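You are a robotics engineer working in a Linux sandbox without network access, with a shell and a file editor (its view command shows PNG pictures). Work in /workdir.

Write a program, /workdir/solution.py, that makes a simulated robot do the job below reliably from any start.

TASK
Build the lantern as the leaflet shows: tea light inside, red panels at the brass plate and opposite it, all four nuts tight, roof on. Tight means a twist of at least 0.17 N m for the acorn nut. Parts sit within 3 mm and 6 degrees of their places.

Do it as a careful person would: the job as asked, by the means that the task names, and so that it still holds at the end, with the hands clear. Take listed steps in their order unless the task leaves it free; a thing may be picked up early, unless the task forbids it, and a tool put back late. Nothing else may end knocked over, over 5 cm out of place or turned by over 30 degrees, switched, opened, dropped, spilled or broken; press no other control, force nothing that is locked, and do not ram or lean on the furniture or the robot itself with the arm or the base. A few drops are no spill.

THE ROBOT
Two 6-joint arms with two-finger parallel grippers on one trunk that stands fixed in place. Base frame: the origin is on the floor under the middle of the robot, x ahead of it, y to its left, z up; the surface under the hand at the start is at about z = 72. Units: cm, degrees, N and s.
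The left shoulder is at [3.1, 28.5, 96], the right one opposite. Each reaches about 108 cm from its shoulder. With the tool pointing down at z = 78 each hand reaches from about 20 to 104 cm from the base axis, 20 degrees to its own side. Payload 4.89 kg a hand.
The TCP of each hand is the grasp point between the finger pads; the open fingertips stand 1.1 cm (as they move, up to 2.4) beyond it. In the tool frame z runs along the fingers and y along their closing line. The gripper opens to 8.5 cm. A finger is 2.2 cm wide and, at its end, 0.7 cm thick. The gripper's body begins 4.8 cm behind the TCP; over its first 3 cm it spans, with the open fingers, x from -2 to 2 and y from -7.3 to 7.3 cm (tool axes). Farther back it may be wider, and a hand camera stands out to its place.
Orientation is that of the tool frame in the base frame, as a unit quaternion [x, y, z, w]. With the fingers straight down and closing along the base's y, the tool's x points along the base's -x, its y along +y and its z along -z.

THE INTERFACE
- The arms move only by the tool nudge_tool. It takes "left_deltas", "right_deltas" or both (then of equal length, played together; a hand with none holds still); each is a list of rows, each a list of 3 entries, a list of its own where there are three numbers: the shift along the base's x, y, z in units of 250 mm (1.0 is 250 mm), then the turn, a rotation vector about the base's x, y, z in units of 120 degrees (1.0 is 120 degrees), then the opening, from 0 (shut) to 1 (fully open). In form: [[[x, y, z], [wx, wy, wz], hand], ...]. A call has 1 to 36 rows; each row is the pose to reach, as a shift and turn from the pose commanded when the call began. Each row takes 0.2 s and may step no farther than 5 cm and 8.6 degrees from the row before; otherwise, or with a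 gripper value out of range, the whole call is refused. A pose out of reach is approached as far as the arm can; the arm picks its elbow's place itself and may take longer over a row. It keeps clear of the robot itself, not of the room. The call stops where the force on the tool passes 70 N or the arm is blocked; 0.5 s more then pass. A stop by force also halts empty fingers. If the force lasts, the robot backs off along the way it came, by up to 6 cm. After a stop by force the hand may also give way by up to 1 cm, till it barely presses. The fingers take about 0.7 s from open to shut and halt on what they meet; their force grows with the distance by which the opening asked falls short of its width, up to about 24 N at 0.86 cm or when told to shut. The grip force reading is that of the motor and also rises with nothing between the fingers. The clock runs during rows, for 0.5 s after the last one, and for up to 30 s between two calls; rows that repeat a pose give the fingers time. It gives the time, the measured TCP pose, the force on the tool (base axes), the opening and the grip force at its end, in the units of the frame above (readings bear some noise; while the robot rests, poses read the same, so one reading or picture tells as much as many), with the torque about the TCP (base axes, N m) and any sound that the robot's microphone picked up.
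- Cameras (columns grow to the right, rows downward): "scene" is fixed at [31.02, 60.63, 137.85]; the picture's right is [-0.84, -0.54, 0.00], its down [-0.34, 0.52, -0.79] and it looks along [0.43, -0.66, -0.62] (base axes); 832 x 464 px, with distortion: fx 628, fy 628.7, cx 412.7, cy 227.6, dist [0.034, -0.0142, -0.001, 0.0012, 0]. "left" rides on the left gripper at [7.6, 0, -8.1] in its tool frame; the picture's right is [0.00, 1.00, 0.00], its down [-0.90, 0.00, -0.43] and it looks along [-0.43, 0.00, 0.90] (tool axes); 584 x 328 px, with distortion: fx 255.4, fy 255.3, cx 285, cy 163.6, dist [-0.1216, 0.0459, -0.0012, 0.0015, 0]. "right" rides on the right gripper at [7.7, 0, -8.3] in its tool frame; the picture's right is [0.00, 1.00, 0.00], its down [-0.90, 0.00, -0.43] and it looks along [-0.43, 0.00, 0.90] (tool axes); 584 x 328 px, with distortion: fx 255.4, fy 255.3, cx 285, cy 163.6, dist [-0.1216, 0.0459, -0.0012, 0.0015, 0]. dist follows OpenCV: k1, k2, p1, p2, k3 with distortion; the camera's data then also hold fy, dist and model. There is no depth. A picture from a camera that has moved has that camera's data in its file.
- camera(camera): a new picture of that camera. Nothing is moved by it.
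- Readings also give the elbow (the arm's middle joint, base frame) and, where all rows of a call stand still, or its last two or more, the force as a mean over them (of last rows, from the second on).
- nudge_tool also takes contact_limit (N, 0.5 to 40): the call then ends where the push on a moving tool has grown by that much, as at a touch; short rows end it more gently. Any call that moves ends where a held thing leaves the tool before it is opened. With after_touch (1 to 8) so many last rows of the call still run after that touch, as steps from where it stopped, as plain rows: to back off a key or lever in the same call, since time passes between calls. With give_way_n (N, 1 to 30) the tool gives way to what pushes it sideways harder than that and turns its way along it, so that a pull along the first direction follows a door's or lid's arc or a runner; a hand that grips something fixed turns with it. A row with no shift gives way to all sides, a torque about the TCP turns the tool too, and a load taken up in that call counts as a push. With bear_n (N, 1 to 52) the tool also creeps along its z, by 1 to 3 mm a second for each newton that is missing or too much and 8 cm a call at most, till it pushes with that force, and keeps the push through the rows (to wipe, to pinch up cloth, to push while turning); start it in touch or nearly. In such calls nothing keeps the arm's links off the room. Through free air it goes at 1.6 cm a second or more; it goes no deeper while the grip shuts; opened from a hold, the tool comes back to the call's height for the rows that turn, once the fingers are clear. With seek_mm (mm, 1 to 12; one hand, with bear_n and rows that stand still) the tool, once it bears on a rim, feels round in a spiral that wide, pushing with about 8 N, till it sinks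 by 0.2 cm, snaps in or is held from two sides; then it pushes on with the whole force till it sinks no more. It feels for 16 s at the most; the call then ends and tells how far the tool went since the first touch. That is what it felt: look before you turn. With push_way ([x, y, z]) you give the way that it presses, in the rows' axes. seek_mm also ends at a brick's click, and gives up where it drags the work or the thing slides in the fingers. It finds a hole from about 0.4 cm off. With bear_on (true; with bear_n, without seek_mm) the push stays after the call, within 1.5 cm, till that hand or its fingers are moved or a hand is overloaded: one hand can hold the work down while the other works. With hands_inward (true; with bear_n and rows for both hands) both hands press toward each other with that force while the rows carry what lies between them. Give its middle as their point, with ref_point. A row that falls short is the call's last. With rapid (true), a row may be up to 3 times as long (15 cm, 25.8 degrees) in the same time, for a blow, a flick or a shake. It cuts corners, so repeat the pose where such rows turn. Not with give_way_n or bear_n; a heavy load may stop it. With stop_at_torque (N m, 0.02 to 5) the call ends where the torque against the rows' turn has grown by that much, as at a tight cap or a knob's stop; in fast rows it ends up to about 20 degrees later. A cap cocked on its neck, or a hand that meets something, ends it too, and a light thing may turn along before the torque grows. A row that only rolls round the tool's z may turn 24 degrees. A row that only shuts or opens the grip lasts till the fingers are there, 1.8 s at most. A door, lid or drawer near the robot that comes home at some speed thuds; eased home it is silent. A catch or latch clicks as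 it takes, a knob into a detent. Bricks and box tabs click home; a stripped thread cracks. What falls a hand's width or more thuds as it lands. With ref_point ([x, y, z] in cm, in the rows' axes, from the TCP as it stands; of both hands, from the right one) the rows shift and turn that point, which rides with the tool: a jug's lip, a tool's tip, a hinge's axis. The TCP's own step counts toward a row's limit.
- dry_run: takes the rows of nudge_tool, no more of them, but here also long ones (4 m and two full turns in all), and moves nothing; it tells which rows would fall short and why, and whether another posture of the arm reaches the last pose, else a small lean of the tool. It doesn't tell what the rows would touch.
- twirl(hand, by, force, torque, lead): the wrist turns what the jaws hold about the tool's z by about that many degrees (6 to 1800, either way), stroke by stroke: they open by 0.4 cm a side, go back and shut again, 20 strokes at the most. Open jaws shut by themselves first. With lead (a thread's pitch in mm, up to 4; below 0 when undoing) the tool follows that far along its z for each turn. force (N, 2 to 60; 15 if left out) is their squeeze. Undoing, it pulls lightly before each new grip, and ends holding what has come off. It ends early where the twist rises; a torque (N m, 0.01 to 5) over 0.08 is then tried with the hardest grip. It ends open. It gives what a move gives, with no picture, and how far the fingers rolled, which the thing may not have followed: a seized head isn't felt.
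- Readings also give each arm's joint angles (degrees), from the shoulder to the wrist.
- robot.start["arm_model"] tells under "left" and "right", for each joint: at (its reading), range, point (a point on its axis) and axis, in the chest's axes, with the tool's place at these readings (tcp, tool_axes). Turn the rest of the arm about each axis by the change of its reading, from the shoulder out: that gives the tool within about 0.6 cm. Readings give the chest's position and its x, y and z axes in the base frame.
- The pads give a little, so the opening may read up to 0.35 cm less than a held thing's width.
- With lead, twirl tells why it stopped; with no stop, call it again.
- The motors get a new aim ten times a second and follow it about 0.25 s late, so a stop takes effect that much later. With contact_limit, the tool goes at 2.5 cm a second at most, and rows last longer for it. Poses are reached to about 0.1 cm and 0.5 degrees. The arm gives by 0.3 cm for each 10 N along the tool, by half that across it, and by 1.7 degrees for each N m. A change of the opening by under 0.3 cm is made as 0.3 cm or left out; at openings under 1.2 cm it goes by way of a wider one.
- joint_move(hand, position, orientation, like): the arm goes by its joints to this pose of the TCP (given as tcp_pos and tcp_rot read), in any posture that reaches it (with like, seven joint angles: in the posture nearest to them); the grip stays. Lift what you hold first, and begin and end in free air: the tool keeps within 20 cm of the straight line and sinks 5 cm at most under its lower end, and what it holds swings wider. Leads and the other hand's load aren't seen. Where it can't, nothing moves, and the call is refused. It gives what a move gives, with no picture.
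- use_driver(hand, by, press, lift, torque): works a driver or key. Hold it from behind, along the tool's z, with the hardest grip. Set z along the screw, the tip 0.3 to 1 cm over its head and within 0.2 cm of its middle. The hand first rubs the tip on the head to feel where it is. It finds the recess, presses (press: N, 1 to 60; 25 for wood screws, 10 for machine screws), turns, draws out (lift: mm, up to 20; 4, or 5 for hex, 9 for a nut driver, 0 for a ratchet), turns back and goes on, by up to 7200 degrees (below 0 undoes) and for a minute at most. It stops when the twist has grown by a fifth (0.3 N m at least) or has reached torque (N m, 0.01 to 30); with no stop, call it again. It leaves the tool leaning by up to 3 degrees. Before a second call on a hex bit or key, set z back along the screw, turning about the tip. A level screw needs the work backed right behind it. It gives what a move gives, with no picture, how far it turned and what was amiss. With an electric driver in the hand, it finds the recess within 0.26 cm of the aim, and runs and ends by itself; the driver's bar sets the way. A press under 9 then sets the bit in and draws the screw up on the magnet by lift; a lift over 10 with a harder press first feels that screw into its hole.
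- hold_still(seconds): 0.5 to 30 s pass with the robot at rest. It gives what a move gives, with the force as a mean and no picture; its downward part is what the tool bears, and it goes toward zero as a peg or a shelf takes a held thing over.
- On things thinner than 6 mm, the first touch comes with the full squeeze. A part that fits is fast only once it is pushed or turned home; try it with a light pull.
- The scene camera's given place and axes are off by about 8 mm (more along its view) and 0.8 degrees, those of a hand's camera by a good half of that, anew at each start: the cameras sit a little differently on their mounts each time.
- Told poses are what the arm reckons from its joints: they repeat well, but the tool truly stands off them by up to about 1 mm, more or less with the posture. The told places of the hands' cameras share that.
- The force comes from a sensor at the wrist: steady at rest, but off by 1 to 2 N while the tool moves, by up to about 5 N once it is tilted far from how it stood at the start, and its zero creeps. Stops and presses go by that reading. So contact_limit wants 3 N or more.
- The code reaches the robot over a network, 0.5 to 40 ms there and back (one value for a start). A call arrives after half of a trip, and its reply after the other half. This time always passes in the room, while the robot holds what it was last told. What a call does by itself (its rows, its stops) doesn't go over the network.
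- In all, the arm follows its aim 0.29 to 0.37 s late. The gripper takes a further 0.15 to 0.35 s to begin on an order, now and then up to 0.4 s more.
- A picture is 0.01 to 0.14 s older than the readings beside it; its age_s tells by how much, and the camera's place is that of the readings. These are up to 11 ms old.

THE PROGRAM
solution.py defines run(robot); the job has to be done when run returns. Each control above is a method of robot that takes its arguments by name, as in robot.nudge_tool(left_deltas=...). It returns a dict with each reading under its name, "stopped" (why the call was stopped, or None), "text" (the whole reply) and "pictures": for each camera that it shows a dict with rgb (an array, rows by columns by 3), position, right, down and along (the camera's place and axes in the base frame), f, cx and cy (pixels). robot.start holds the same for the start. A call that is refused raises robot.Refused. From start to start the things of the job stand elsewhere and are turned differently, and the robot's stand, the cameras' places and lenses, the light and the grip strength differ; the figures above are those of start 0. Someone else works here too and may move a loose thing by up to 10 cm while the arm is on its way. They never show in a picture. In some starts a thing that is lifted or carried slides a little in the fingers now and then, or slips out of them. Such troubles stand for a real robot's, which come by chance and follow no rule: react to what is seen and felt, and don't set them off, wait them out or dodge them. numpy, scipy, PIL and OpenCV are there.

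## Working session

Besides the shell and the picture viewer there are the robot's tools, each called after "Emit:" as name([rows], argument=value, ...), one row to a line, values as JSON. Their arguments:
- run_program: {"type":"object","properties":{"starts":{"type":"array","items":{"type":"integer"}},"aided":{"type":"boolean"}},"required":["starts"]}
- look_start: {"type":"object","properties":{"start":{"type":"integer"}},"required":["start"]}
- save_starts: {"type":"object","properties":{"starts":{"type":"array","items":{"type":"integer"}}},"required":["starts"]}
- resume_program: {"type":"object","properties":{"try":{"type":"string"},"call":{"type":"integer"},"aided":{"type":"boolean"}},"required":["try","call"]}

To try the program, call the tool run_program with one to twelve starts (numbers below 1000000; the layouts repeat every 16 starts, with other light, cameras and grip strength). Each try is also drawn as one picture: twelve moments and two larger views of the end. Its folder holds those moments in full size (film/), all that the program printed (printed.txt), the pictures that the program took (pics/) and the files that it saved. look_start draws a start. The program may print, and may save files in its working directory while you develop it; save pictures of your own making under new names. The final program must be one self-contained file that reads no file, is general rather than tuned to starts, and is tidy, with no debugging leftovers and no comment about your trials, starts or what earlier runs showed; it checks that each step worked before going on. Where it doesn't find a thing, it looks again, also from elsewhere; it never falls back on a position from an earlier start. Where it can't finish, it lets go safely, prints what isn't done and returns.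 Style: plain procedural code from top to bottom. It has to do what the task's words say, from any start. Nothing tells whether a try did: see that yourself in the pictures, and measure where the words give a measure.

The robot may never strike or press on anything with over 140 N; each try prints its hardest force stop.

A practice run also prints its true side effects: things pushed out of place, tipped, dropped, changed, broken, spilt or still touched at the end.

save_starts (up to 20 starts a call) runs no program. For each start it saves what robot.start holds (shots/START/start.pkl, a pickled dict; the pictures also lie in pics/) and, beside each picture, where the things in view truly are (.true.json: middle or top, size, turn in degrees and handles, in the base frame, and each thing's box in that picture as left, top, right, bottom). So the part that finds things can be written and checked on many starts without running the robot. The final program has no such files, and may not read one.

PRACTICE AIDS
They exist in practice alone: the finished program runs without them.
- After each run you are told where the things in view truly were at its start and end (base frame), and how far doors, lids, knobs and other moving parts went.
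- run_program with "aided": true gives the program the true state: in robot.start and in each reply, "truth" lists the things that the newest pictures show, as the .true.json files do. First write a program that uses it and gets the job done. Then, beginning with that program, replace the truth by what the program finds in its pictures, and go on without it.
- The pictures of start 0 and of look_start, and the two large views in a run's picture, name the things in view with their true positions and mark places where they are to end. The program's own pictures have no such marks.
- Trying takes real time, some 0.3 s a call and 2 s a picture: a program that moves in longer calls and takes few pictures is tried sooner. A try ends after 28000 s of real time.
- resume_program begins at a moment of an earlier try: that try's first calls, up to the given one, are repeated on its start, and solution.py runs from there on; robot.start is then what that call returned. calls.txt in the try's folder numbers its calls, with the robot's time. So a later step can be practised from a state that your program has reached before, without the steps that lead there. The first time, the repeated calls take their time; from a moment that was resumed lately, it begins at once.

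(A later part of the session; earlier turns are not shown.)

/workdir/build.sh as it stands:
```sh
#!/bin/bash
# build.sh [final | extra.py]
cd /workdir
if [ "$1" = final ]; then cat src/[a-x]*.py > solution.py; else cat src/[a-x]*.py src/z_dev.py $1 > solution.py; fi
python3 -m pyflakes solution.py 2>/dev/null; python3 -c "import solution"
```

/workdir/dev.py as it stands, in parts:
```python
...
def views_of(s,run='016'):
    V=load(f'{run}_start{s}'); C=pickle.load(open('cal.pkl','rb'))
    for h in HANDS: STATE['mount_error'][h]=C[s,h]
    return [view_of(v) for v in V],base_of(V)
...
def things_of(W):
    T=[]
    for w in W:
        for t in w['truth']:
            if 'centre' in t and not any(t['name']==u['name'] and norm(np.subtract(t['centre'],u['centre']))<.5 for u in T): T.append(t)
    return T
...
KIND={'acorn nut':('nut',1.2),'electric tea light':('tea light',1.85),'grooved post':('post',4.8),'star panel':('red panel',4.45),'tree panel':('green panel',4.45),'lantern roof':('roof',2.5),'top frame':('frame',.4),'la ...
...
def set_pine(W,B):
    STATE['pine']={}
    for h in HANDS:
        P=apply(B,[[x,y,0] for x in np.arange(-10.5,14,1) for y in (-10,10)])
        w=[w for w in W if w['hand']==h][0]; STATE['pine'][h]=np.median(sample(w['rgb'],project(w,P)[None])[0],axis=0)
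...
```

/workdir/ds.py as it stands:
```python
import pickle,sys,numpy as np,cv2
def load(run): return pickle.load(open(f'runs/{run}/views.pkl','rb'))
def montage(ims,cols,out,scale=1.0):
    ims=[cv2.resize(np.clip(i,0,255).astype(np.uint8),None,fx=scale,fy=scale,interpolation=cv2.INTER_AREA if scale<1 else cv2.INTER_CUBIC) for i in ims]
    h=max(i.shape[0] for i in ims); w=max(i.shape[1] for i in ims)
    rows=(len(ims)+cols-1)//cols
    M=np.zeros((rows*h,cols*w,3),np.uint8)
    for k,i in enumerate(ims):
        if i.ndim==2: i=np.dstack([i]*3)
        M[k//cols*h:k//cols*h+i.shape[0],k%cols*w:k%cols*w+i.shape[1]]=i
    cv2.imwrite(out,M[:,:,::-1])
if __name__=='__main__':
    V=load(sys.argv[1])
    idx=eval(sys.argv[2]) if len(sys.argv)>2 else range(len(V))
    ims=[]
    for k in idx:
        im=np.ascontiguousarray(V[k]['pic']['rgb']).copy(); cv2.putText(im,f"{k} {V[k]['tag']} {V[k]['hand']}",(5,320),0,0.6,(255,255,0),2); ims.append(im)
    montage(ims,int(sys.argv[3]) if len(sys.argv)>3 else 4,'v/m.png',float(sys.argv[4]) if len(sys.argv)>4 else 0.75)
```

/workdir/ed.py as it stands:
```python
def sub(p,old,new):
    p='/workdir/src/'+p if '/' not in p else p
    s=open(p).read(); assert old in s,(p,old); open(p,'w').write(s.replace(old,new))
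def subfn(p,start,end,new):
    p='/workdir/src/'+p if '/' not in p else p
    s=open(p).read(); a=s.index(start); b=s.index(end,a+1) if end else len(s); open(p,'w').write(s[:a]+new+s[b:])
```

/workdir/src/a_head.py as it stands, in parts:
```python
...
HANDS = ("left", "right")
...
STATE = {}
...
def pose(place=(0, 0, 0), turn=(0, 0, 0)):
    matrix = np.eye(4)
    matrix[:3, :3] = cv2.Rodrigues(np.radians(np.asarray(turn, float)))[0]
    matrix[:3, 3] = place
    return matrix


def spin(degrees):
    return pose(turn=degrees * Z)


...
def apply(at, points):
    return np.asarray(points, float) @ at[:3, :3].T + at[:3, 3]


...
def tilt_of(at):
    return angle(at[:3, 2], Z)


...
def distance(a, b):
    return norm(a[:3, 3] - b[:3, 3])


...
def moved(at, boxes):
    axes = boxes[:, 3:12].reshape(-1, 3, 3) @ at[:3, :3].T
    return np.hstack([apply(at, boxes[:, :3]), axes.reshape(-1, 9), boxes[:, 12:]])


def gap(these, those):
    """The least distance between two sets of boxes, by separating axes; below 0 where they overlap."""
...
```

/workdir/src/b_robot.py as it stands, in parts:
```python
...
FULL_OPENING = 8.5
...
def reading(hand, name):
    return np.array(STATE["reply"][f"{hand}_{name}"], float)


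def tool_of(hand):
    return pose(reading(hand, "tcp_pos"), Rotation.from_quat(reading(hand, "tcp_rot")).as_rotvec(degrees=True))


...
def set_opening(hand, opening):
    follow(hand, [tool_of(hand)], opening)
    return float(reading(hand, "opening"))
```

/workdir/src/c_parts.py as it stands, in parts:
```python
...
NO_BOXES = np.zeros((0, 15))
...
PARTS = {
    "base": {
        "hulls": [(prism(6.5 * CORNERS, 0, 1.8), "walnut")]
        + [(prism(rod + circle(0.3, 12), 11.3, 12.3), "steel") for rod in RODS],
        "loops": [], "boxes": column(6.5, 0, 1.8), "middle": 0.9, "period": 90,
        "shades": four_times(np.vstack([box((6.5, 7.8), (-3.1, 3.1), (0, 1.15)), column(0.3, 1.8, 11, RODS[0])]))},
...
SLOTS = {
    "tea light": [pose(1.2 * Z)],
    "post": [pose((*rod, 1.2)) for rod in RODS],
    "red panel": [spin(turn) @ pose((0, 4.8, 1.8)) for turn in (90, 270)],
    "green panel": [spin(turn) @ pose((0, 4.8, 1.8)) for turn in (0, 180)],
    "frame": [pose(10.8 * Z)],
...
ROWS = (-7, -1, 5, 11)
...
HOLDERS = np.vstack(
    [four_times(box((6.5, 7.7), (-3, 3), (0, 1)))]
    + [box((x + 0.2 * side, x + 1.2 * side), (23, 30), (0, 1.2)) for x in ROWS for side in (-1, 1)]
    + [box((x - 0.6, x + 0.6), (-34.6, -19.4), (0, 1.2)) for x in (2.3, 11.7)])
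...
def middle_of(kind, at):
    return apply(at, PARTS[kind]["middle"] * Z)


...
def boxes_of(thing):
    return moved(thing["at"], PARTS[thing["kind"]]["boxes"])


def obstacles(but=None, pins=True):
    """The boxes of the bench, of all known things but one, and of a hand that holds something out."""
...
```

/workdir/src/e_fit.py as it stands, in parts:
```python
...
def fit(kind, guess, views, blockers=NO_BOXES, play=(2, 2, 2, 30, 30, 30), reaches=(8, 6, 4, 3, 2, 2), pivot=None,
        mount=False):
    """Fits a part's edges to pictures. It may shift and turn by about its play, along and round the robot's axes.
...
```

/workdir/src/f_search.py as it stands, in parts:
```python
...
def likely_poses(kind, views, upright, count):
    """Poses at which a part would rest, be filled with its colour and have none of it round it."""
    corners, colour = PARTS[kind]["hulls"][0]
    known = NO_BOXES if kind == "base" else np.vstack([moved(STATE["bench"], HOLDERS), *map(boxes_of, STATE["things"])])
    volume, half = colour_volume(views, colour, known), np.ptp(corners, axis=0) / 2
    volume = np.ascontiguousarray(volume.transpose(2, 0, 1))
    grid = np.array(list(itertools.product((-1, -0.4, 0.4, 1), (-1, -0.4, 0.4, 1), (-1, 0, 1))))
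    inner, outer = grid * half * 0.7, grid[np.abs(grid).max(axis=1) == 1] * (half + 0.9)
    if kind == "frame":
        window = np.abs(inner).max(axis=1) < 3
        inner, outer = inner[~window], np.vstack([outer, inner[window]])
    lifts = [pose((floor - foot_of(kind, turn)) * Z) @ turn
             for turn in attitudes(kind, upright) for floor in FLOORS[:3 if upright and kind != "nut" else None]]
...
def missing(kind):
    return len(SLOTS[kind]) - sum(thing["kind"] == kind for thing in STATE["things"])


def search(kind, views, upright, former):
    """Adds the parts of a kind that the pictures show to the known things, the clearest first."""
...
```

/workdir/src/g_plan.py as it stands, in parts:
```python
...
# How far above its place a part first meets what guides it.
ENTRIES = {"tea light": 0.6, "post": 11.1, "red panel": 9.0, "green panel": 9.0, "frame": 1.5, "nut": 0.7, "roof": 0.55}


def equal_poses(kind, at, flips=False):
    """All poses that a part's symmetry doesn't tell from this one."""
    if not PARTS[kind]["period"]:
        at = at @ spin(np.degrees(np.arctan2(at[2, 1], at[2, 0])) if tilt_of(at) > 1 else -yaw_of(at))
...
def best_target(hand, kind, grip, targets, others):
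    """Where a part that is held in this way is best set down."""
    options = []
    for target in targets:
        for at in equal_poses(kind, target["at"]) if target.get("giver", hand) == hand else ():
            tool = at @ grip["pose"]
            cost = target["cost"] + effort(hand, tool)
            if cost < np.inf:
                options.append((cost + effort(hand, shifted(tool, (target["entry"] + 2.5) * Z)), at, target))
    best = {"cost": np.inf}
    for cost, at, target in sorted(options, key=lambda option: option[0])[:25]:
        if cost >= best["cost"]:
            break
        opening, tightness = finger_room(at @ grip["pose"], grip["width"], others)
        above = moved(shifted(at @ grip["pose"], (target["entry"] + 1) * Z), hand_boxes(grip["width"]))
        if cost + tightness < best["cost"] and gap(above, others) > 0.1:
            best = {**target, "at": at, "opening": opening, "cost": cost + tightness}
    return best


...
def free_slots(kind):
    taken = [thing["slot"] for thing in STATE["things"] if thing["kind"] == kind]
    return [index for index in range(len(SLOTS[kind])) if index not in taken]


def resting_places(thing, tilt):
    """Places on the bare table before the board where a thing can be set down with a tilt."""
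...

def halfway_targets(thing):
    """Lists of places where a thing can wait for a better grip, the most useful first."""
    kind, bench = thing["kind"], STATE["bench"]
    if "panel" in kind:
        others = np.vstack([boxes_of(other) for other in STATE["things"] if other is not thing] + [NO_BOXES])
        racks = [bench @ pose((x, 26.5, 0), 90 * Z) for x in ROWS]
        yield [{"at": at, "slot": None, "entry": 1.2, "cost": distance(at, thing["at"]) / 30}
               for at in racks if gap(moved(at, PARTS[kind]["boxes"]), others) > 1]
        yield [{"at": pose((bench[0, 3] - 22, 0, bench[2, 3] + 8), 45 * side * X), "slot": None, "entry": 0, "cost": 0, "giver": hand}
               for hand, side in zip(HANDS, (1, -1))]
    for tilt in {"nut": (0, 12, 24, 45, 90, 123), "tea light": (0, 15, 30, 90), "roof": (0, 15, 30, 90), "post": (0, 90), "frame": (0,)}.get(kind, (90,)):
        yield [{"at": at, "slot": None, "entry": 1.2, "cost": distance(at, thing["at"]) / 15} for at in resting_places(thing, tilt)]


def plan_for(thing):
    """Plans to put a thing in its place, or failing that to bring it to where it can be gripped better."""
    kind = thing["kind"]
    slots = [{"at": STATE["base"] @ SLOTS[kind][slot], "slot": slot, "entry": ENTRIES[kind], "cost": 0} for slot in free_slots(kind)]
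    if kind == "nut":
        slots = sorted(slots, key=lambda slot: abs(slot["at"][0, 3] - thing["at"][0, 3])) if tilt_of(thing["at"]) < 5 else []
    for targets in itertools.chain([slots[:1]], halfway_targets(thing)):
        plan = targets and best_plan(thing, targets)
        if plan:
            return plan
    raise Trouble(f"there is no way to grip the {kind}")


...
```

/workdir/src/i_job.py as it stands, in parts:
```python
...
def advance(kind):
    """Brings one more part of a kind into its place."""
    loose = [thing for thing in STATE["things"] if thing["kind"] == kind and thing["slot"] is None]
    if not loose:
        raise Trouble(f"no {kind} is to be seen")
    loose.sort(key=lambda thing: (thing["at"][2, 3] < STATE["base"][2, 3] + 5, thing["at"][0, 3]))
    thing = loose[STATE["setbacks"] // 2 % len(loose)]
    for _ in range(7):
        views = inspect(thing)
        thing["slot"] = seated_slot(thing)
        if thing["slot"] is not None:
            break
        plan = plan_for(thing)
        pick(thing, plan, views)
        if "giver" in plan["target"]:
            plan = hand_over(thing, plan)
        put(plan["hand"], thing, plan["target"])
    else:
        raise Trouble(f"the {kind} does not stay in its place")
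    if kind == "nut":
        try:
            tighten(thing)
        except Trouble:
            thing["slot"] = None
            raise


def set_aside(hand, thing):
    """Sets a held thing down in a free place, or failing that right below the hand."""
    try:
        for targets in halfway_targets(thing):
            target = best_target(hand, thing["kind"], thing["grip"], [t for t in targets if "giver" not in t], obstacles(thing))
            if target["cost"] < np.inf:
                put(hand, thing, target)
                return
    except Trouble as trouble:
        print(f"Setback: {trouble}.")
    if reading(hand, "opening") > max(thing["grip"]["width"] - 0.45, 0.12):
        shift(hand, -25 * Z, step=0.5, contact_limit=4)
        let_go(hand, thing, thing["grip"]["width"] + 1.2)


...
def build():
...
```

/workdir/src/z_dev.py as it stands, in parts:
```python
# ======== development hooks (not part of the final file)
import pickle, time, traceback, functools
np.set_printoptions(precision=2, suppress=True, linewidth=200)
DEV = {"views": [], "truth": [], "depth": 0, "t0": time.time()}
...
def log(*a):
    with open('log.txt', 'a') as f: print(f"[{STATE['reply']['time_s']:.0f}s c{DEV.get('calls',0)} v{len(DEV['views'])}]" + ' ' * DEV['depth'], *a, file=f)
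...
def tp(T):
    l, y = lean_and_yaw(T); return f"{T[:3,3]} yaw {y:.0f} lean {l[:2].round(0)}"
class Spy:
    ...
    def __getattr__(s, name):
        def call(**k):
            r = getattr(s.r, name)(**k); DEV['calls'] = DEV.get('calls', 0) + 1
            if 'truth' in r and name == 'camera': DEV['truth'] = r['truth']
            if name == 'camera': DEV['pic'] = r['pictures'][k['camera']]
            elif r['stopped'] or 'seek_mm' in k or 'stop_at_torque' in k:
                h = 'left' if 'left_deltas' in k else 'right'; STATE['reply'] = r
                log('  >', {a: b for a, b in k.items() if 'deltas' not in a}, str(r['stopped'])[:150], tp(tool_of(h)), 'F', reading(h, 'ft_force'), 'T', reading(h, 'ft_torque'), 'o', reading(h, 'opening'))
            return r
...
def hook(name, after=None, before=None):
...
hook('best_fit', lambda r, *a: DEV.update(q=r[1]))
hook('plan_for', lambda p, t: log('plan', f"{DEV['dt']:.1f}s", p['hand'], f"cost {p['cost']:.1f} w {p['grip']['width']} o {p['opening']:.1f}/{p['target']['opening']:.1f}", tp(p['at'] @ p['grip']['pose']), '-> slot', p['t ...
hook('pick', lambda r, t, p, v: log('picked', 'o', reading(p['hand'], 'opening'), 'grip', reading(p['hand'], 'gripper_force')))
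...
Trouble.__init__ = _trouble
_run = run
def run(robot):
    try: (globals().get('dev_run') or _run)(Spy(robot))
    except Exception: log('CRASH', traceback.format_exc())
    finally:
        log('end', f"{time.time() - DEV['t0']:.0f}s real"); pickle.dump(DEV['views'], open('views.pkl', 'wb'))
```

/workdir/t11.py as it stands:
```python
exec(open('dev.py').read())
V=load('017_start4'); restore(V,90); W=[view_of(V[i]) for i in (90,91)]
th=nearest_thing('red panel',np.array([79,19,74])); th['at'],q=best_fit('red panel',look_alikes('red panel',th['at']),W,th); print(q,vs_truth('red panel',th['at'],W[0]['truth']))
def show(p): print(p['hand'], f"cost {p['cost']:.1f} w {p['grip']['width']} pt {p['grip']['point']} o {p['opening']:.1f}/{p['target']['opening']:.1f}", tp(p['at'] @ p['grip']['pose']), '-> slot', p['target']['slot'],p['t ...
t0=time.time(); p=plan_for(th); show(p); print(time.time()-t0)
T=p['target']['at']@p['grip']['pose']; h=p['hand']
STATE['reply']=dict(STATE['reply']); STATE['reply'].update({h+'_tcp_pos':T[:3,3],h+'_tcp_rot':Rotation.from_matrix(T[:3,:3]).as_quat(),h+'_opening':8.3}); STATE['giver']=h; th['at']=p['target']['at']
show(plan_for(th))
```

```bash
cd /workdir && python3 - <<'E'
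from ed import *
subfn('g_plan.py','def halfway_targets','def plan_for','''def target_at(at, entry=1.2, slot=None, cost=0.0, widest=FULL_OPENING, giver=None):
    """A place to bring a part to: its slot, a resting place, or where a giver holds it out to the other hand."""
    return {"at": at, "entry": entry, "slot": slot, "cost": cost, "widest": widest, "giver": giver}


def halfway_targets(thing, in_the_air):
    """Lists of places where a thing can wait for a better grip, the most useful first."""
    kind, bench = thing["kind"], STATE["bench"]
    if "panel" in kind:
        others = np.vstack([boxes_of(other) for other in STATE["things"] if other is not thing] + [NO_BOXES])
        racks = [bench @ pose((x, 26.5, 0), 90 * Z) for x in ROWS]
        yield [target_at(at, cost=distance(at, thing["at"]) / 15, widest=1) for at in racks
               if gap(moved(at, PARTS[kind]["boxes"]), others) > 1]
    if "panel" in kind and in_the_air:
        middle = (bench[0, 3] - 21, 0, bench[2, 3] + 12)
        yield [target_at(pose(middle, 45 * side * X) @ pose(-4.45 * Z), 0, giver=hand) for hand, side in zip(HANDS, (1, -1))]
    for tilt in RESTING_TILTS[kind]:
        yield [target_at(at, cost=distance(at, thing["at"]) / 15) for at in resting_places(thing, tilt)]


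''')
sub('g_plan.py','''[{"at": STATE["base"] @ SLOTS[kind][slot], "slot": slot, "entry": ENTRIES[kind], "cost": 0} for slot in free_slots(kind)]''','''[target_at(STATE["base"] @ SLOTS[kind][slot], ENTRIES[kind], slot) for slot in free_slots(kind)]''')
sub('g_plan.py','halfway_targets(thing)):','halfway_targets(thing, not STATE["giver"])):')
sub('g_plan.py','if target.get("giver", hand) == hand else ():','if target["giver"] in (None, hand) and grip["width"] < target["widest"] else ():')
sub('g_plan.py','''"nut": 0.7, "roof": 0.55}
''','''"nut": 0.7, "roof": 0.55}

# The tilts with which a part may be set down on the table, the most useful first.
RESTING_TILTS = {"tea light": (0, 15, 30, 90), "post": (0, 90), "red panel": (90,), "green panel": (90,), "frame": (0,),
                 "nut": (0, 12, 24, 45, 90, 123), "roof": (0, 15, 30, 90)}
''')
sub('i_job.py','if "giver" in plan["target"]:','if plan["target"]["giver"]:')
sub('i_job.py','''for targets in halfway_targets(thing):
            target = best_target(hand, thing["kind"], thing["grip"], [t for t in targets if "giver" not in t], obstacles(thing))''','''for targets in halfway_targets(thing, False):
            target = best_target(hand, thing["kind"], thing["grip"], targets, obstacles(thing))''')
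E
python3 t11.py; cat > t6.py <<'E'
exec(open('dev.py').read())
for s in map(int,sys.argv[1:]):
    W,B=views_of(s); set_pine(W,B); T=[t for t in things_of(W) if t['name'] in KIND]
    vs=[w for w in W if w['tag'] in('first','over')]
    STATE['bench']=B@spin(-.18); STATE['things']=[]; STATE['base']=STATE['bench']
    for up in (True,False):
      for kind in ('frame','roof','red panel','green panel','post','tea light','nut'):
        t=time.time(); n=len(STATE['things'])
        if not missing(kind): continue
        search(kind,vs,up,[]); out=[]
        for th in STATE['things'][n:]:
            at=th['at']
            d,u=min(((norm(apply(at,KIND[u['name']][1]*Z)-u['centre']),u) for u in T if KIND[u['name']][0]==kind),key=lambda x:x[0])
            out.append(f"{fit(kind,at,vs,obstacles(th)[2:],(.01,)*6,(2,2))[1]:.2f}:{d:.1f}/{tilt_of(at):.0f}({u['tilt']})")
        print('  ',kind,' '.join(out),'MISSING'*missing(kind),f'{time.time()-t:.0f}s',end=';')
    print()
E
python3 t6.py 0 4 7 & python3 t6.py 8 12 13; wait
```

```text
0.8031090608499577 [79.12 19.14 74.29] tilt 81 yaw 36.2 err [ 0.12  0.04 -0.01] true tilt 81 yaw -136.0
left cost 20.9 w 8.3 pt [0.  0.  7.4] o 8.5/8.5 [81.19 17.19 75.25] yaw -46 lean [-12.   0.] -> slot None left [50.05 -1.71 87.34] yaw -90 lean [-45.   0.]
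0.5296742916107178
right cost 10.1 w 0.3 pt [0.  0.  7.6] o 2.7/2.7 [50.05 -3.06 87.94] yaw -0 lean [45. -0.] -> slot 1 None [75.85  1.83 83.46] yaw -90 lean [0. 0.]
   frame 0.78:27.8/0(0)  2s;   roof 0.84:0.1/0(0)  1s;   red panel 0.71:0.1/0(0) 0.68:0.2/4(0)  2s;   green panel 0.66:0.1/0(0) 0.65:0.2/5(0)  2s;   post 0.58:0.1/0(0) 0.53:0.2/0(0) 0.47:0.1/0(0) 0.52:0.1/0(0)  8s;   tea light 0.79:0.1/9(0)  1s;   nut 0.89:0.2/4(0) 0.83:0.1/0(0) 0.83:0.1/0(0) 0.66:0.6/0(123)  1s;
   frame 0.76:27.8/0(0)  3s;   roof 0.87:0.1/0(0)  1s;   red panel 0.73:0.1/0(0) 0.65:0.2/0(0)  2s;   green panel 0.68:0.2/2(0) 0.65:0.2/3(0)  2s;   post 0.62:0.1/0(0) 0.62:0.2/0(0) 0.54:0.1/0(0) 0.60:0.1/0(0)  7s;   tea light 0.88:0.1/0(0)  1s;   nut 0.88:0.0/0(0) 0.86:0.1/0(0) 0.87:0.1/6(0) 0.76:0.2/0(0)  1s;
   frame 0.79:0.0/0(0)  2s;   roof 0.86:0.1/0(0)  1s;   red panel 0.76:0.3/1(0) 0.69:0.3/3(0)  2s;   green panel 0.68:0.1/0(0) 0.65:0.1/3(0)  2s;   post 0.69:0.1/0(0) 0.64:0.2/0(0) 0.60:0.1/0(0) 0.56:0.1/0(0)  7s;   tea light 0.86:0.1/0(0)  0s;   nut 0.90:0.1/0(0) 0.87:0.1/0(0) 0.84:0.1/0(0) 0.71:0.5/0(90)  1s;
   frame 0.73:0.2/0(0)  2s;   roof 0.87:0.2/0(0)  1s;   red panel 0.73:0.1/0(0) 0.68:0.2/3(0)  2s;   green panel 0.67:0.1/3(0) 0.61:0.1/0(0)  2s;   post 0.72:0.1/0(0) 0.67:0.1/0(0) 0.59:0.1/0(0) 0.57:0.1/0(0)  8s;   tea light 0.84:0.1/0(0)  1s;   nut 0.87:0.1/0(0) 0.78:0.1/0(0) 0.80:0.3/0(90) 0.70:0.4/0(123)  1s;
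   frame 0.76:0.1/0(0)  3s;   roof 0.83:0.2/9(10)  1s;   red panel 0.77:0.4/0(0) 0.71:0.2/4(0)  2s;   green panel 0.70:0.1/2(0) 0.68:0.1/3(0)  2s;   post 0.70:0.0/0(0) 0.66:0.0/0(0) 0.63:0.0/0(0) 0.60:0.0/0(0)  8s;   tea light 0.85:0.1/24(25)  0s;   nut 0.89:0.1/0(0) 0.86:0.0/0(0) 0.85:0.1/0(0) 0.85:0.0/0(0)  2s;
   frame 0.79:0.0/0(0)  1s;   roof 0.91:0.3/16(17)  1s;   red panel 0.77:0.2/0(0) 0.71:0.3/3(0)  2s;   green panel 0.67:0.1/0(0) 0.67:0.1/3(0)  2s;   post 0.68:0.1/0(0) 0.60:0.2/0(0) 0.58:0.1/0(0) 0.63:0.1/0(0)  9s;   tea light 0.81:0.1/0(0)  1s;   nut 0.86:0.1/0(0) 0.85:0.1/0(0) 0.83:0.1/0(0) 0.80:0.1/0(0)  1s;
```

```bash
cd /workdir && python3 - <<'E'
from ed import *
sub('f_search.py','''    known = NO_BOXES if kind == "base" else np.vstack([moved(STATE["bench"], HOLDERS), *map(boxes_of, STATE["things"])])
''','''    fixed = {"base": NO_BOXES, "frame": PARTS["base"]["boxes"], "post": HOLDERS}.get(kind, HOLDERS)
    known = np.vstack([moved(STATE["bench"], fixed), *map(boxes_of, STATE["things"])])
''')
sub('f_search.py','"frame": PARTS["base"]["boxes"], "post": HOLDERS}','"frame": PARTS["base"]["boxes"]}')
sub('z_dev.py','''_run = run
''','''SCEN = {}
_travel, _free_slots = travel, free_slots
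def travel(hand, goal, held=None):
    todo = held is not None and DEV['scen'].get('drop', {}).get(held['kind'])
    part = todo.pop(0) if todo else None
    if part is None: return _travel(hand, goal, held)
    real = globals()['follow']
    def cut(hand, path, **k):
        globals()['follow'] = real; n = max(2, int(len(path) * part)); real(hand, path[:n])
        log('DEV DROP', held['kind'], 'from', middle_of(held['kind'], tool_of(hand) @ held['in_hand']))
        set_opening(hand, min(8.5, held['grip']['width'] + .6)); set_opening(hand, 0); return 'dev drop'
    globals()['follow'] = cut
    return _travel(hand, goal, held)
def free_slots(kind): return [] if kind in DEV['scen'].get('skip', ()) else _free_slots(kind)
hook('reach_over_edges', lambda r, h, t, o: log('over edges', tp(tool_of(h)), 'planned', tp(t), 'F', reading(h, 'ft_force')))
hook('start_thread', lambda r, h, n, s: log('thread', r, 'dz', (tool_of(h) - s)[:3, 3], 'F', reading(h, 'ft_force')))
hook('set_aside', before=lambda h, t: log('set aside', t['kind']))
_run = run
''')
sub('z_dev.py','''    try: (globals()''','''    DEV['scen'] = SCEN.get(KEYS.get(tuple(robot.start['left_tcp_pos'][:2])), {}); STATE['reply'] = robot.start; log('scenario', DEV['scen'], os.getcwd())
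    try: (globals()''')
sub('z_dev.py','import pickle, time,','import os, pickle, time,')
sub('z_dev.py',"'-> slot', p['target']['slot'],","'-> slot', p['target']['slot'], p['target']['giver'] or '',")
sub('z_dev.py',"log('  >', {a: b for a, b in k.items() if 'deltas' not in a}, str(r['stopped'])[:150],","log('  >', *(f'{a[:7]}={b}' for a, b in k.items() if 'deltas' not in a and a != 'push_way'), str(r['stopped']).split('): ')[-1].split(';')[0].replace('the force on the tool changed by as much as was asked', 'touch')[:70],")
E
cat > mk.py <<'E'
"""mk.py scen.py : dev build with scenarios"""
import pickle,glob,sys,os
K={tuple(pickle.load(open(f,'rb'))['left_tcp_pos'][:2]):int(f.split('/')[1]) for f in glob.glob('shots/*/start.pkl')}
open('extra.py','w').write(f'KEYS = {K}\n'+(open(sys.argv[1]).read() if len(sys.argv)>1 else ''))
os.system('./build.sh extra.py')
E
cat > s1.py <<'E'
P = ('red panel', 'green panel')
SCEN = {8: dict(skip=('tea light', *P)), 12: {}, 7: dict(skip=('tea light', *P), drop={'frame': [.4], 'roof': [.5]}), 0: dict(skip=('tea light', *P)),
        3: dict(skip=('frame', 'nut', 'roof'), drop={'tea light': [.6], 'post': [.3, None, None, .6]}),
        1: dict(skip=('tea light', 'frame', 'nut', 'roof'), drop={'red panel': [.55], 'green panel': [.3]}),
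        9: dict(skip=('tea light', 'frame', 'nut', 'roof'), drop={'red panel': [.15], 'green panel': [.75]})}
E
python3 mk.py s1.py && python3 t6.py 8 12 | cut -c1-40
```

```text
   frame 0.75:0.3/0(0)  2s;   roof 0.84:
   frame 0.73:0.2/0(0)  2s;   roof 0.87:
```

Emit:
run_program(starts=[0,1,3,7,8,9,12], aided=true)

```text
start 0: the program ran to its end; ended at 1516 s after 743 calls; force stops 0; side effects: none; picture: runs/018_start0/film.png
truly, at the start (base frame, cm): electric tea light middle [67.4, -19.5, 74.7], turned -34.0 degrees; grooved post middle [69.0, 16.8, 77.7], turned -90.0 degrees; grooved post middle [75.0, 16.8, 77.7], turned -90.0 degrees; grooved post middle [81.0, 16.8, 77.7], turned -90.0 degrees; grooved post middle [87.0, 16.8, 77.7], turned -90.0 degrees; star panel middle [69.0, 28.3, 77.3], turned -90.0 degrees; star panel middle [81.0, 28.3, 77.3], turned -90.0 degrees; tree panel middle [75.0, 28.3, 77.3], turned -90.0 degrees; tree panel middle [87.0, 28.3, 77.3], turned -90.0 degrees; top frame middle [83.0, -25.2, 74.5], turned -90.0 degrees; lantern roof middle [52.1, -28.5, 74.5], turned -29.0 degrees; acorn nut middle [60.3, -13.3, 73.2], turned 13.0 degrees; acorn nut middle [78.5, -15.2, 74.1], turned 58.0 degrees; acorn nut middle [82.0, -9.4, 74.1], turned -36.0 degrees; acorn nut middle [94.2, -8.5, 73.1], turned 103.0 degrees; lantern base middle [76.0, 1.8, 79.0], turned -90.0 degrees
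truly, at the end (base frame, cm): electric tea light middle [67.4, -19.5, 74.7], turned -34.0 degrees; grooved post middle [80.9, 6.6, 78.9], turned -90.0 degrees; grooved post middle [71.3, 6.7, 78.9], turned -89.0 degrees; grooved post middle [71.1, -2.9, 78.9], turned -91.0 degrees; grooved post middle [80.7, -3.1, 78.9], turned -91.0 degrees; star panel middle [69.0, 28.3, 77.3], turned -90.0 degrees; star panel middle [81.0, 28.3, 77.3], turned -90.0 degrees; tree panel middle [75.0, 28.3, 77.3], turned -90.0 degrees; tree panel middle [87.0, 28.3, 77.3], turned -90.0 degrees; top frame middle [76.1, 1.9, 84.1], turned -91.0 degrees; lantern roof middle [76.0, 1.9, 86.3], turned 0.0 degrees; acorn nut middle [71.1, -2.9, 85.7], turned -6.0 degrees; acorn nut middle [80.7, -3.0, 85.7], turned -30.0 degrees; acorn nut middle [80.8, 6.6, 85.7], turned -119.0 degrees; acorn nut middle [71.2, 6.7, 85.7], turned 54.0 degrees; napkin middle [70.4, 50.5, 73.9], its own corners [[62.6, 59.6, 72.5], [63.2, 43.2, 72.5], [77.9, 42.0, 73.6], [77.2, 56.5, 72.5]], 35% lying open
The lantern is built.

start 1: the program ran to its end; ended at 660 s after 316 calls; force stops 0; side effects: none; picture: runs/018_start1/film.png
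truly, at the start (base frame, cm): electric tea light middle [60.9, -14.7, 74.7], turned 164.0 degrees; grooved post middle [64.0, 21.8, 77.7], turned -90.0 degrees; grooved post middle [70.0, 21.8, 77.7], turned -90.0 degrees; grooved post middle [76.0, 21.8, 77.7], turned -90.0 degrees; grooved post middle [82.0, 21.8, 77.7], turned -90.0 degrees; star panel middle [64.0, 33.3, 77.3], turned -90.0 degrees; star panel middle [76.0, 33.3, 77.3], turned -90.0 degrees; tree panel middle [70.0, 33.3, 77.3], turned -90.0 degrees; tree panel middle [82.0, 33.3, 77.3], turned -90.0 degrees; top frame middle [78.0, -20.2, 74.5], turned -90.0 degrees; lantern roof middle [57.5, -25.2, 75.1], turned -2.0 degrees; acorn nut middle [60.9, -7.5, 74.1], turned 61.0 degrees; acorn nut middle [71.8, -5.4, 74.1], turned 46.0 degrees; acorn nut middle [76.0, -5.7, 74.1], turned -90.0 degrees; acorn nut middle [82.0, -5.7, 74.1], turned -90.0 degrees; napkin middle [65.4, 55.5, 73.9], its own corners [[57.6, 64.6, 72.5], [58.2, 48.2, 72.5], [72.9, 47.0, 73.6], [72.2, 61.5, 72.5]], 35% lying open
truly, at the end (base frame, cm): electric tea light middle [60.9, -14.7, 74.7], turned 164.0 degrees; grooved post middle [75.8, 11.6, 78.9], turned -88.0 degrees; grooved post middle [66.2, 11.6, 78.9], turned -88.0 degrees; grooved post middle [66.2, 2.0, 78.9], turned -88.0 degrees; grooved post middle [75.8, 2.0, 78.9], turned -89.0 degrees; star panel middle [69.0, 24.2, 74.2], turned -95.0 degrees; star panel middle [76.0, 33.3, 77.3], turned -90.0 degrees; tree panel middle [70.0, 33.3, 77.3], turned -90.0 degrees; tree panel middle [82.0, 33.3, 77.3], turned -90.0 degrees; top frame middle [78.0, -20.2, 74.5], turned -90.0 degrees; lantern roof middle [57.5, -25.2, 75.1], turned -1.0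 degrees; acorn nut middle [60.9, -7.5, 74.1], turned 61.0 degrees; acorn nut middle [71.8, -5.4, 74.1], turned 46.0 degrees; acorn nut middle [76.0, -5.7, 74.1], turned -90.0 degrees; acorn nut middle [82.0, -5.7, 74.1], turned -90.0 degrees; napkin middle [65.4, 55.5, 73.9], its own corners [[57.6, 64.6, 72.5], [58.2, 48.2, 72.5], [72.9, 47.0, 73.6], [72.2, 61.5, 72.5]], 35% lying open
Setback: dev drop.
Setback: there is no way to grip the red panel.
Setback: there is no way to grip the red panel.
Setback: there is no way to grip the red panel.
Setback: there is no way to grip the red panel.
Setback: there is no way to grip the red panel.
Stopped: there is no way to grip the red panel. Not in place: red panel, green panel.

start 3: the program ran to its end; ended at 1074 s after 486 calls; force stops 0; side effects: none; picture: runs/018_start3/film.png
truly, at the start (base frame, cm): electric tea light middle [58.7, -9.2, 73.8], turned -137.0 degrees; grooved post middle [69.0, 21.8, 77.7], turned -90.0 degrees; grooved post middle [75.0, 21.8, 77.7], turned -90.0 degrees; grooved post middle [81.0, 21.8, 77.7], turned -90.0 degrees; grooved post middle [87.0, 21.8, 77.7], turned -90.0 degrees; star panel middle [69.0, 33.3, 77.3], turned -90.0 degrees; star panel middle [81.0, 33.3, 77.3], turned -90.0 degrees; tree panel middle [75.0, 33.3, 77.3], turned -90.0 degrees; tree panel middle [87.0, 33.3, 77.3], turned -90.0 degrees; top frame middle [83.0, -20.2, 74.5], turned -90.0 degrees; lantern roof middle [61.5, -25.0, 75.0], turned -168.0 degrees; acorn nut middle [58.6, -0.3, 73.2], turned 18.0 degrees; acorn nut middle [75.0, -5.7, 74.1], turned -90.0 degrees; acorn nut middle [81.1, -10.7, 74.1], turned -144.0 degrees; acorn nut middle [88.2, -9.3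, 74.1], turned 25.0 degrees; napkin middle [70.4, 55.5, 73.9], its own corners [[62.6, 64.6, 72.5], [63.2, 48.2, 72.5], [77.9, 47.0, 73.6], [77.2, 61.5, 72.5]], 35% lying open
truly, at the end (base frame, cm): electric tea light middle [76.0, 6.8, 75.9], turned -106.0 degrees; grooved post middle [80.8, 11.6, 78.9], turned -89.0 degrees; grooved post middle [71.2, 11.6, 78.9], turned -90.0 degrees; grooved post middle [71.2, 2.0, 78.9], turned -90.0 degrees; grooved post middle [80.8, 2.0, 78.9], turned -89.0 degrees; star panel middle [69.0, 33.3, 77.3], turned -90.0 degrees; star panel middle [81.0, 33.3, 77.3], turned -90.0 degrees; tree panel middle [75.0, 33.3, 77.3], turned -90.0 degrees; tree panel middle [87.0, 33.3, 77.3], turned -90.0 degrees; top frame middle [83.0, -20.2, 74.5], turned -90.0 degrees; lantern roof middle [61.5, -25.0, 75.0], turned -168.0 degrees; acorn nut middle [58.6, -0.3, 73.2], turned 18.0 degrees; acorn nut middle [75.0, -5.7, 74.1], turned -90.0 degrees; acorn nut middle [81.1, -10.7, 74.1], turned -144.0 degrees; acorn nut middle [88.2, -9.3, 74.1], turned 25.0 degrees; napkin middle [70.4, 55.5, 73.9], its own corners [[62.6, 64.6, 72.5], [63.2, 48.2, 72.5], [77.9, 47.0, 73.6], [77.2, 61.5, 72.5]], 35% lying open
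Setback: dev drop.
Setback: dev drop.
Setback: dev drop.
Setback: there is no way to grip the red panel.
Setback: there is no way to grip the red panel.
Setback: there is no way to grip the red panel.
Setback: there is no way to grip the red panel.
Setback: there is no way to grip the red panel.
Setback: there is no way to grip the red panel.
Stopped: there is no way to grip the red panel. Not in place: red panel, green panel.

start 7: the program ran to its end; ended at 2083 s after 946 calls; force stops 0; side effects: none; picture: runs/018_start7/film.png
truly, at the start (base frame, cm): electric tea light middle [72.3, -6.7, 74.7], turned -73.0 degrees; grooved post middle [74.0, 26.8, 77.7], turned -90.0 degrees; grooved post middle [80.0, 26.8, 77.7], turned -90.0 degrees; grooved post middle [86.0, 26.8, 77.7], turned -90.0 degrees; grooved post middle [92.0, 26.8, 77.7], turned -90.0 degrees; star panel middle [74.0, 38.3, 77.3], turned -90.0 degrees; star panel middle [86.0, 38.3, 77.3], turned -90.0 degrees; tree panel middle [80.0, 38.3, 77.3], turned -90.0 degrees; tree panel middle [92.0, 38.3, 77.3], turned -90.0 degrees; top frame middle [88.0, -15.2, 74.5], turned -90.0 degrees; lantern roof middle [68.0, -14.6, 75.2], turned -89.0 degrees; acorn nut middle [63.1, 0.2, 73.2], turned -178.0 degrees; acorn nut middle [80.0, -0.7, 74.1], turned -90.0 degrees; acorn nut middle [82.5, -4.5, 74.1], turned -178.0 degrees; acorn nut middle [94.8, -1.8, 74.1], turned 88.0 degrees; lantern base middle [81.0, 11.8, 79.0], turned -90.0 degrees
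truly, at the end (base frame, cm): electric tea light middle [72.3, -6.7, 74.7], turned -73.0 degrees; grooved post middle [86.0, 16.5, 78.9], turned -92.0 degrees; grooved post middle [76.3, 16.6, 78.9], turned -92.0 degrees; grooved post middle [76.1, 7.0, 78.9], turned -92.0 degrees; grooved post middle [85.7, 6.8, 78.9], turned -92.0 degrees; star panel middle [74.0, 38.2, 77.3], turned -90.0 degrees; star panel middle [86.0, 38.2, 77.3], turned -90.0 degrees; tree panel middle [80.0, 38.2, 77.3], turned -90.0 degrees; tree panel middle [92.0, 38.2, 77.3], turned -90.0 degrees; top frame middle [81.1, 11.8, 84.1], turned -91.0 degrees; lantern roof middle [81.1, 11.7, 86.3], turned -91.0 degrees; acorn nut middle [76.2, 7.0, 85.7], turned 159.0 degrees; acorn nut middle [76.3, 16.6, 85.7], turned 180.0 degrees; acorn nut middle [85.8, 6.9, 85.7], turned -170.0 degrees; acorn nut middle [85.9, 16.5, 85.7], turned 40.0 degrees; napkin middle [75.4, 60.5, 73.9], its own corners [[67.6, 69.6, 72.5], [68.2, 53.2, 72.5], [82.9, 52.0, 73.6], [82.2, 66.5, 72.5]], 35% lying open
Setback: dev drop.
Setback: stopped in row 5 (right hand): the held thing left the tool; the commanded pose is now the measured one.
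Setback: stopped in row 2 (left hand): the held thing left the tool; the commanded pose is now the measured one.
Setback: the fingers met something on their way to the nut.
Setback: the fingers met something on their way to the nut.
Setback: the fingers met something on their way to the nut.
Setback: the fingers met something on their way to the nut.
Setback: stopped in row 5 (left hand): the held thing left the tool; the commanded pose is now the measured one.
Setback: dev drop.
The lantern is built.

start 8: the program ran to its end; ended at 1830 s after 815 calls; force stops 0; side effects: none; picture: runs/018_start8/film.png
truly, at the start (base frame, cm): electric tea light middle [73.1, -8.7, 74.7], turned 31.0 degrees; grooved post middle [74.0, 26.8, 77.7], turned -90.0 degrees; grooved post middle [80.0, 26.8, 77.7], turned -90.0 degrees; grooved post middle [86.0, 26.8, 77.7], turned -90.0 degrees; grooved post middle [92.0, 26.8, 77.7], turned -90.0 degrees; star panel middle [74.0, 38.3, 77.3], turned -90.0 degrees; star panel middle [86.0, 38.3, 77.3], turned -90.0 degrees; tree panel middle [80.0, 38.3, 77.3], turned -90.0 degrees; tree panel middle [92.0, 38.3, 77.3], turned -90.0 degrees; top frame middle [88.0, -15.2, 74.5], turned -90.0 degrees; lantern roof middle [72.0, -18.6, 75.4], turned 83.0 degrees; acorn nut middle [74.0, -0.7, 74.1], turned -90.0 degrees; acorn nut middle [78.8, 1.2, 74.1], turned -70.0 degrees; acorn nut middle [82.5, -4.7, 74.1], turned 88.0 degrees; acorn nut middle [99.3, -4.5, 73.1], turned 60.0 degrees; lantern base middle [81.0, 11.8, 79.0], turned -90.0 degrees
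truly, at the end (base frame, cm): electric tea light middle [73.1, -8.7, 74.7], turned 31.0 degrees; grooved post middle [85.8, 16.6, 78.9], turned -91.0 degrees; grooved post middle [76.3, 16.6, 78.9], turned -90.0 degrees; grooved post middle [76.2, 7.1, 78.9], turned -90.0 degrees; grooved post middle [85.8, 7.0, 78.9], turned -90.0 degrees; star panel middle [74.0, 38.3, 77.3], turned -90.0 degrees; star panel middle [86.0, 38.3, 77.3], turned -90.0 degrees; tree panel middle [80.0, 38.3, 77.3], turned -90.0 degrees; tree panel middle [92.0, 38.3, 77.3], turned -90.0 degrees; top frame middle [81.0, 11.8, 84.1], turned -91.0 degrees; lantern roof middle [81.0, 11.8, 86.3], turned 90.0 degrees; acorn nut middle [76.2, 7.0, 85.7], turned -142.0 degrees; acorn nut middle [76.2, 16.6, 85.7], turned -148.0 degrees; acorn nut middle [85.8, 7.0, 85.7], turned -81.0 degrees; acorn nut middle [85.8, 16.6, 85.7], turned -139.0 degrees; napkin middle [75.4, 60.5, 73.9], its own corners [[67.6, 69.6, 72.5], [68.2, 53.2, 72.5], [82.9, 52.0, 73.6], [82.2, 66.5, 72.5]], 35% lying open
Setback: stopped in row 12 (left hand): the held thing left the tool; the commanded pose is now the measured one.
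Setback: stopped in row 8 (left hand): the held thing left the tool; the commanded pose is now the measured one.
Setback: the fingers met something on their way to the nut.
Setback: stopped in row 13 (left hand): the held thing left the tool; the commanded pose is now the measured one.
The lantern is built.

start 9: the program ran to its end; ended at 686 s after 323 calls; force stops 0; side effects: none; picture: runs/018_start9/film.png
truly, at the start (base frame, cm): electric tea light middle [49.3, -23.3, 73.8], turned 150.0 degrees; grooved post middle [69.0, 6.8, 77.7], turned -90.0 degrees; grooved post middle [75.0, 6.8, 77.7], turned -90.0 degrees; grooved post middle [81.0, 6.8, 77.7], turned -90.0 degrees; grooved post middle [87.0, 6.8, 77.7], turned -90.0 degrees; star panel middle [69.0, 18.3, 77.3], turned -90.0 degrees; star panel middle [81.0, 18.3, 77.3], turned -90.0 degrees; tree panel middle [75.0, 18.3, 77.3], turned -90.0 degrees; tree panel middle [87.0, 18.3, 77.3], turned -90.0 degrees; top frame middle [83.0, -35.2, 74.5], turned -90.0 degrees; lantern roof middle [67.5, -40.8, 75.4], turned -90.0 degrees; acorn nut middle [56.1, -26.0, 73.2], turned -44.0 degrees; acorn nut middle [75.4, -24.0, 74.1], turned 122.0 degrees; acorn nut middle [81.0, -20.7, 74.1], turned -90.0 degrees; acorn nut middle [85.3, -21.0, 74.1], turned 71.0 degrees; napkin middle [70.4, 40.5, 73.9], its own corners [[62.6, 49.6, 72.5], [63.2, 33.2, 72.5], [77.9, 32.0, 73.6], [77.2, 46.5, 72.5]], 35% lying open
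truly, at the end (base frame, cm): electric tea light middle [49.3, -23.3, 73.8], turned 150.0 degrees; grooved post middle [80.8, -3.4, 78.9], turned -88.0 degrees; grooved post middle [71.1, -3.4, 78.9], turned -91.0 degrees; grooved post middle [71.2, -13.0, 78.9], turned -88.0 degrees; grooved post middle [80.8, -13.0, 78.9], turned -88.0 degrees; star panel middle [69.3, 18.3, 77.3], turned -90.0 degrees; star panel middle [81.0, 18.3, 77.3], turned -90.0 degrees; tree panel middle [75.0, 18.3, 77.3], turned -90.0 degrees; tree panel middle [87.0, 18.3, 77.3], turned -90.0 degrees; top frame middle [83.0, -35.2, 74.5], turned -90.0 degrees; lantern roof middle [67.5, -40.8, 75.4], turned -90.0 degrees; acorn nut middle [56.1, -26.0, 73.2], turned -44.0 degrees; acorn nut middle [75.4, -24.0, 74.1], turned 122.0 degrees; acorn nut middle [81.0, -20.7, 74.1], turned -90.0 degrees; acorn nut middle [85.3, -21.0, 74.1], turned 71.0 degrees; napkin middle [70.4, 40.5, 73.9], its own corners [[62.6, 49.6, 72.5], [63.2, 33.2, 72.5], [77.9, 32.0, 73.6], [77.2, 46.5, 72.5]], 35% lying open
Setback: dev drop.
Setback: there is no way to grip the red panel.
Setback: there is no way to grip the red panel.
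Setback: there is no way to grip the red panel.
Setback: there is no way to grip the red panel.
Setback: there is no way to grip the red panel.
Stopped: there is no way to grip the red panel. Not in place: red panel, green panel.

start 12: the program ran to its end; ended at 1676 s after 799 calls; force stops 2, the hardest at 100 N; side effects: none; picture: runs/018_start12/film.png
truly, at the start (base frame, cm): electric tea light middle [67.5, -8.7, 73.8], turned -55.0 degrees; grooved post middle [79.0, 21.8, 77.7], turned -90.0 degrees; grooved post middle [85.0, 21.8, 77.7], turned -90.0 degrees; grooved post middle [91.0, 21.8, 77.7], turned -90.0 degrees; grooved post middle [97.0, 21.8, 77.7], turned -90.0 degrees; star panel middle [79.0, 33.3, 77.3], turned -90.0 degrees; star panel middle [91.0, 33.3, 77.3], turned -90.0 degrees; tree panel middle [85.0, 33.3, 77.3], turned -90.0 degrees; tree panel middle [97.0, 33.3, 77.3], turned -90.0 degrees; top frame middle [93.0, -20.2, 74.5], turned -90.0 degrees; lantern roof middle [74.9, -21.4, 75.4], turned 51.0 degrees; acorn nut middle [79.0, -5.7, 74.1], turned -90.0 degrees; acorn nut middle [85.0, -5.7, 74.1], turned -90.0 degrees; acorn nut middle [91.0, -5.7, 74.1], turned -90.0 degrees; acorn nut middle [100.2, -8.0, 74.1], turned -4.0 degrees
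truly, at the end (base frame, cm): grooved post middle [74.2, 22.6, 78.9], turned -67.0 degrees; grooved post middle [65.4, 18.9, 78.2], turned -67.0 degrees; grooved post middle [69.1, 10.0, 78.5], turned -67.0 degrees; grooved post middle [77.9, 13.8, 79.3], turned -68.0 degrees; star panel middle [67.2, 14.4, 78.6], turned 113.0 degrees; tree panel middle [69.7, 20.8, 78.8], turned 23.0 degrees; tree panel middle [73.4, 11.9, 79.1], turned 23.0 degrees; top frame middle [71.2, 16.3, 83.9], turned -66.0 degrees; lantern roof middle [74.9, -21.4, 75.4], turned 51.0 degrees; acorn nut middle [65.0, 30.6, 73.2], turned 150.0 degrees; acorn nut middle [64.9, 6.8, 73.2], turned -164.0 degrees; acorn nut middle [64.9, -5.2, 73.2], turned -5.0 degrees
Setback: stopped in row 18 (left hand): the force on the tool passed its limit at 70 N (the readings are from after the stop); the commanded pose is now the measured one.
Setback: stopped in row 3 (left hand): the force on the tool passed its limit at 100 N (the readings are from after the stop); the commanded pose is now the measured one.
Setback: the nut does not go into its place.
Setback: the nut does not go into its place.
Setback: the nut does not go into its place.
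Setback: the nut does not go into its place.
Setback: the nut does not go into its place.
Stopped: the nut does not go into its place. Not in place: nut, roof.
```

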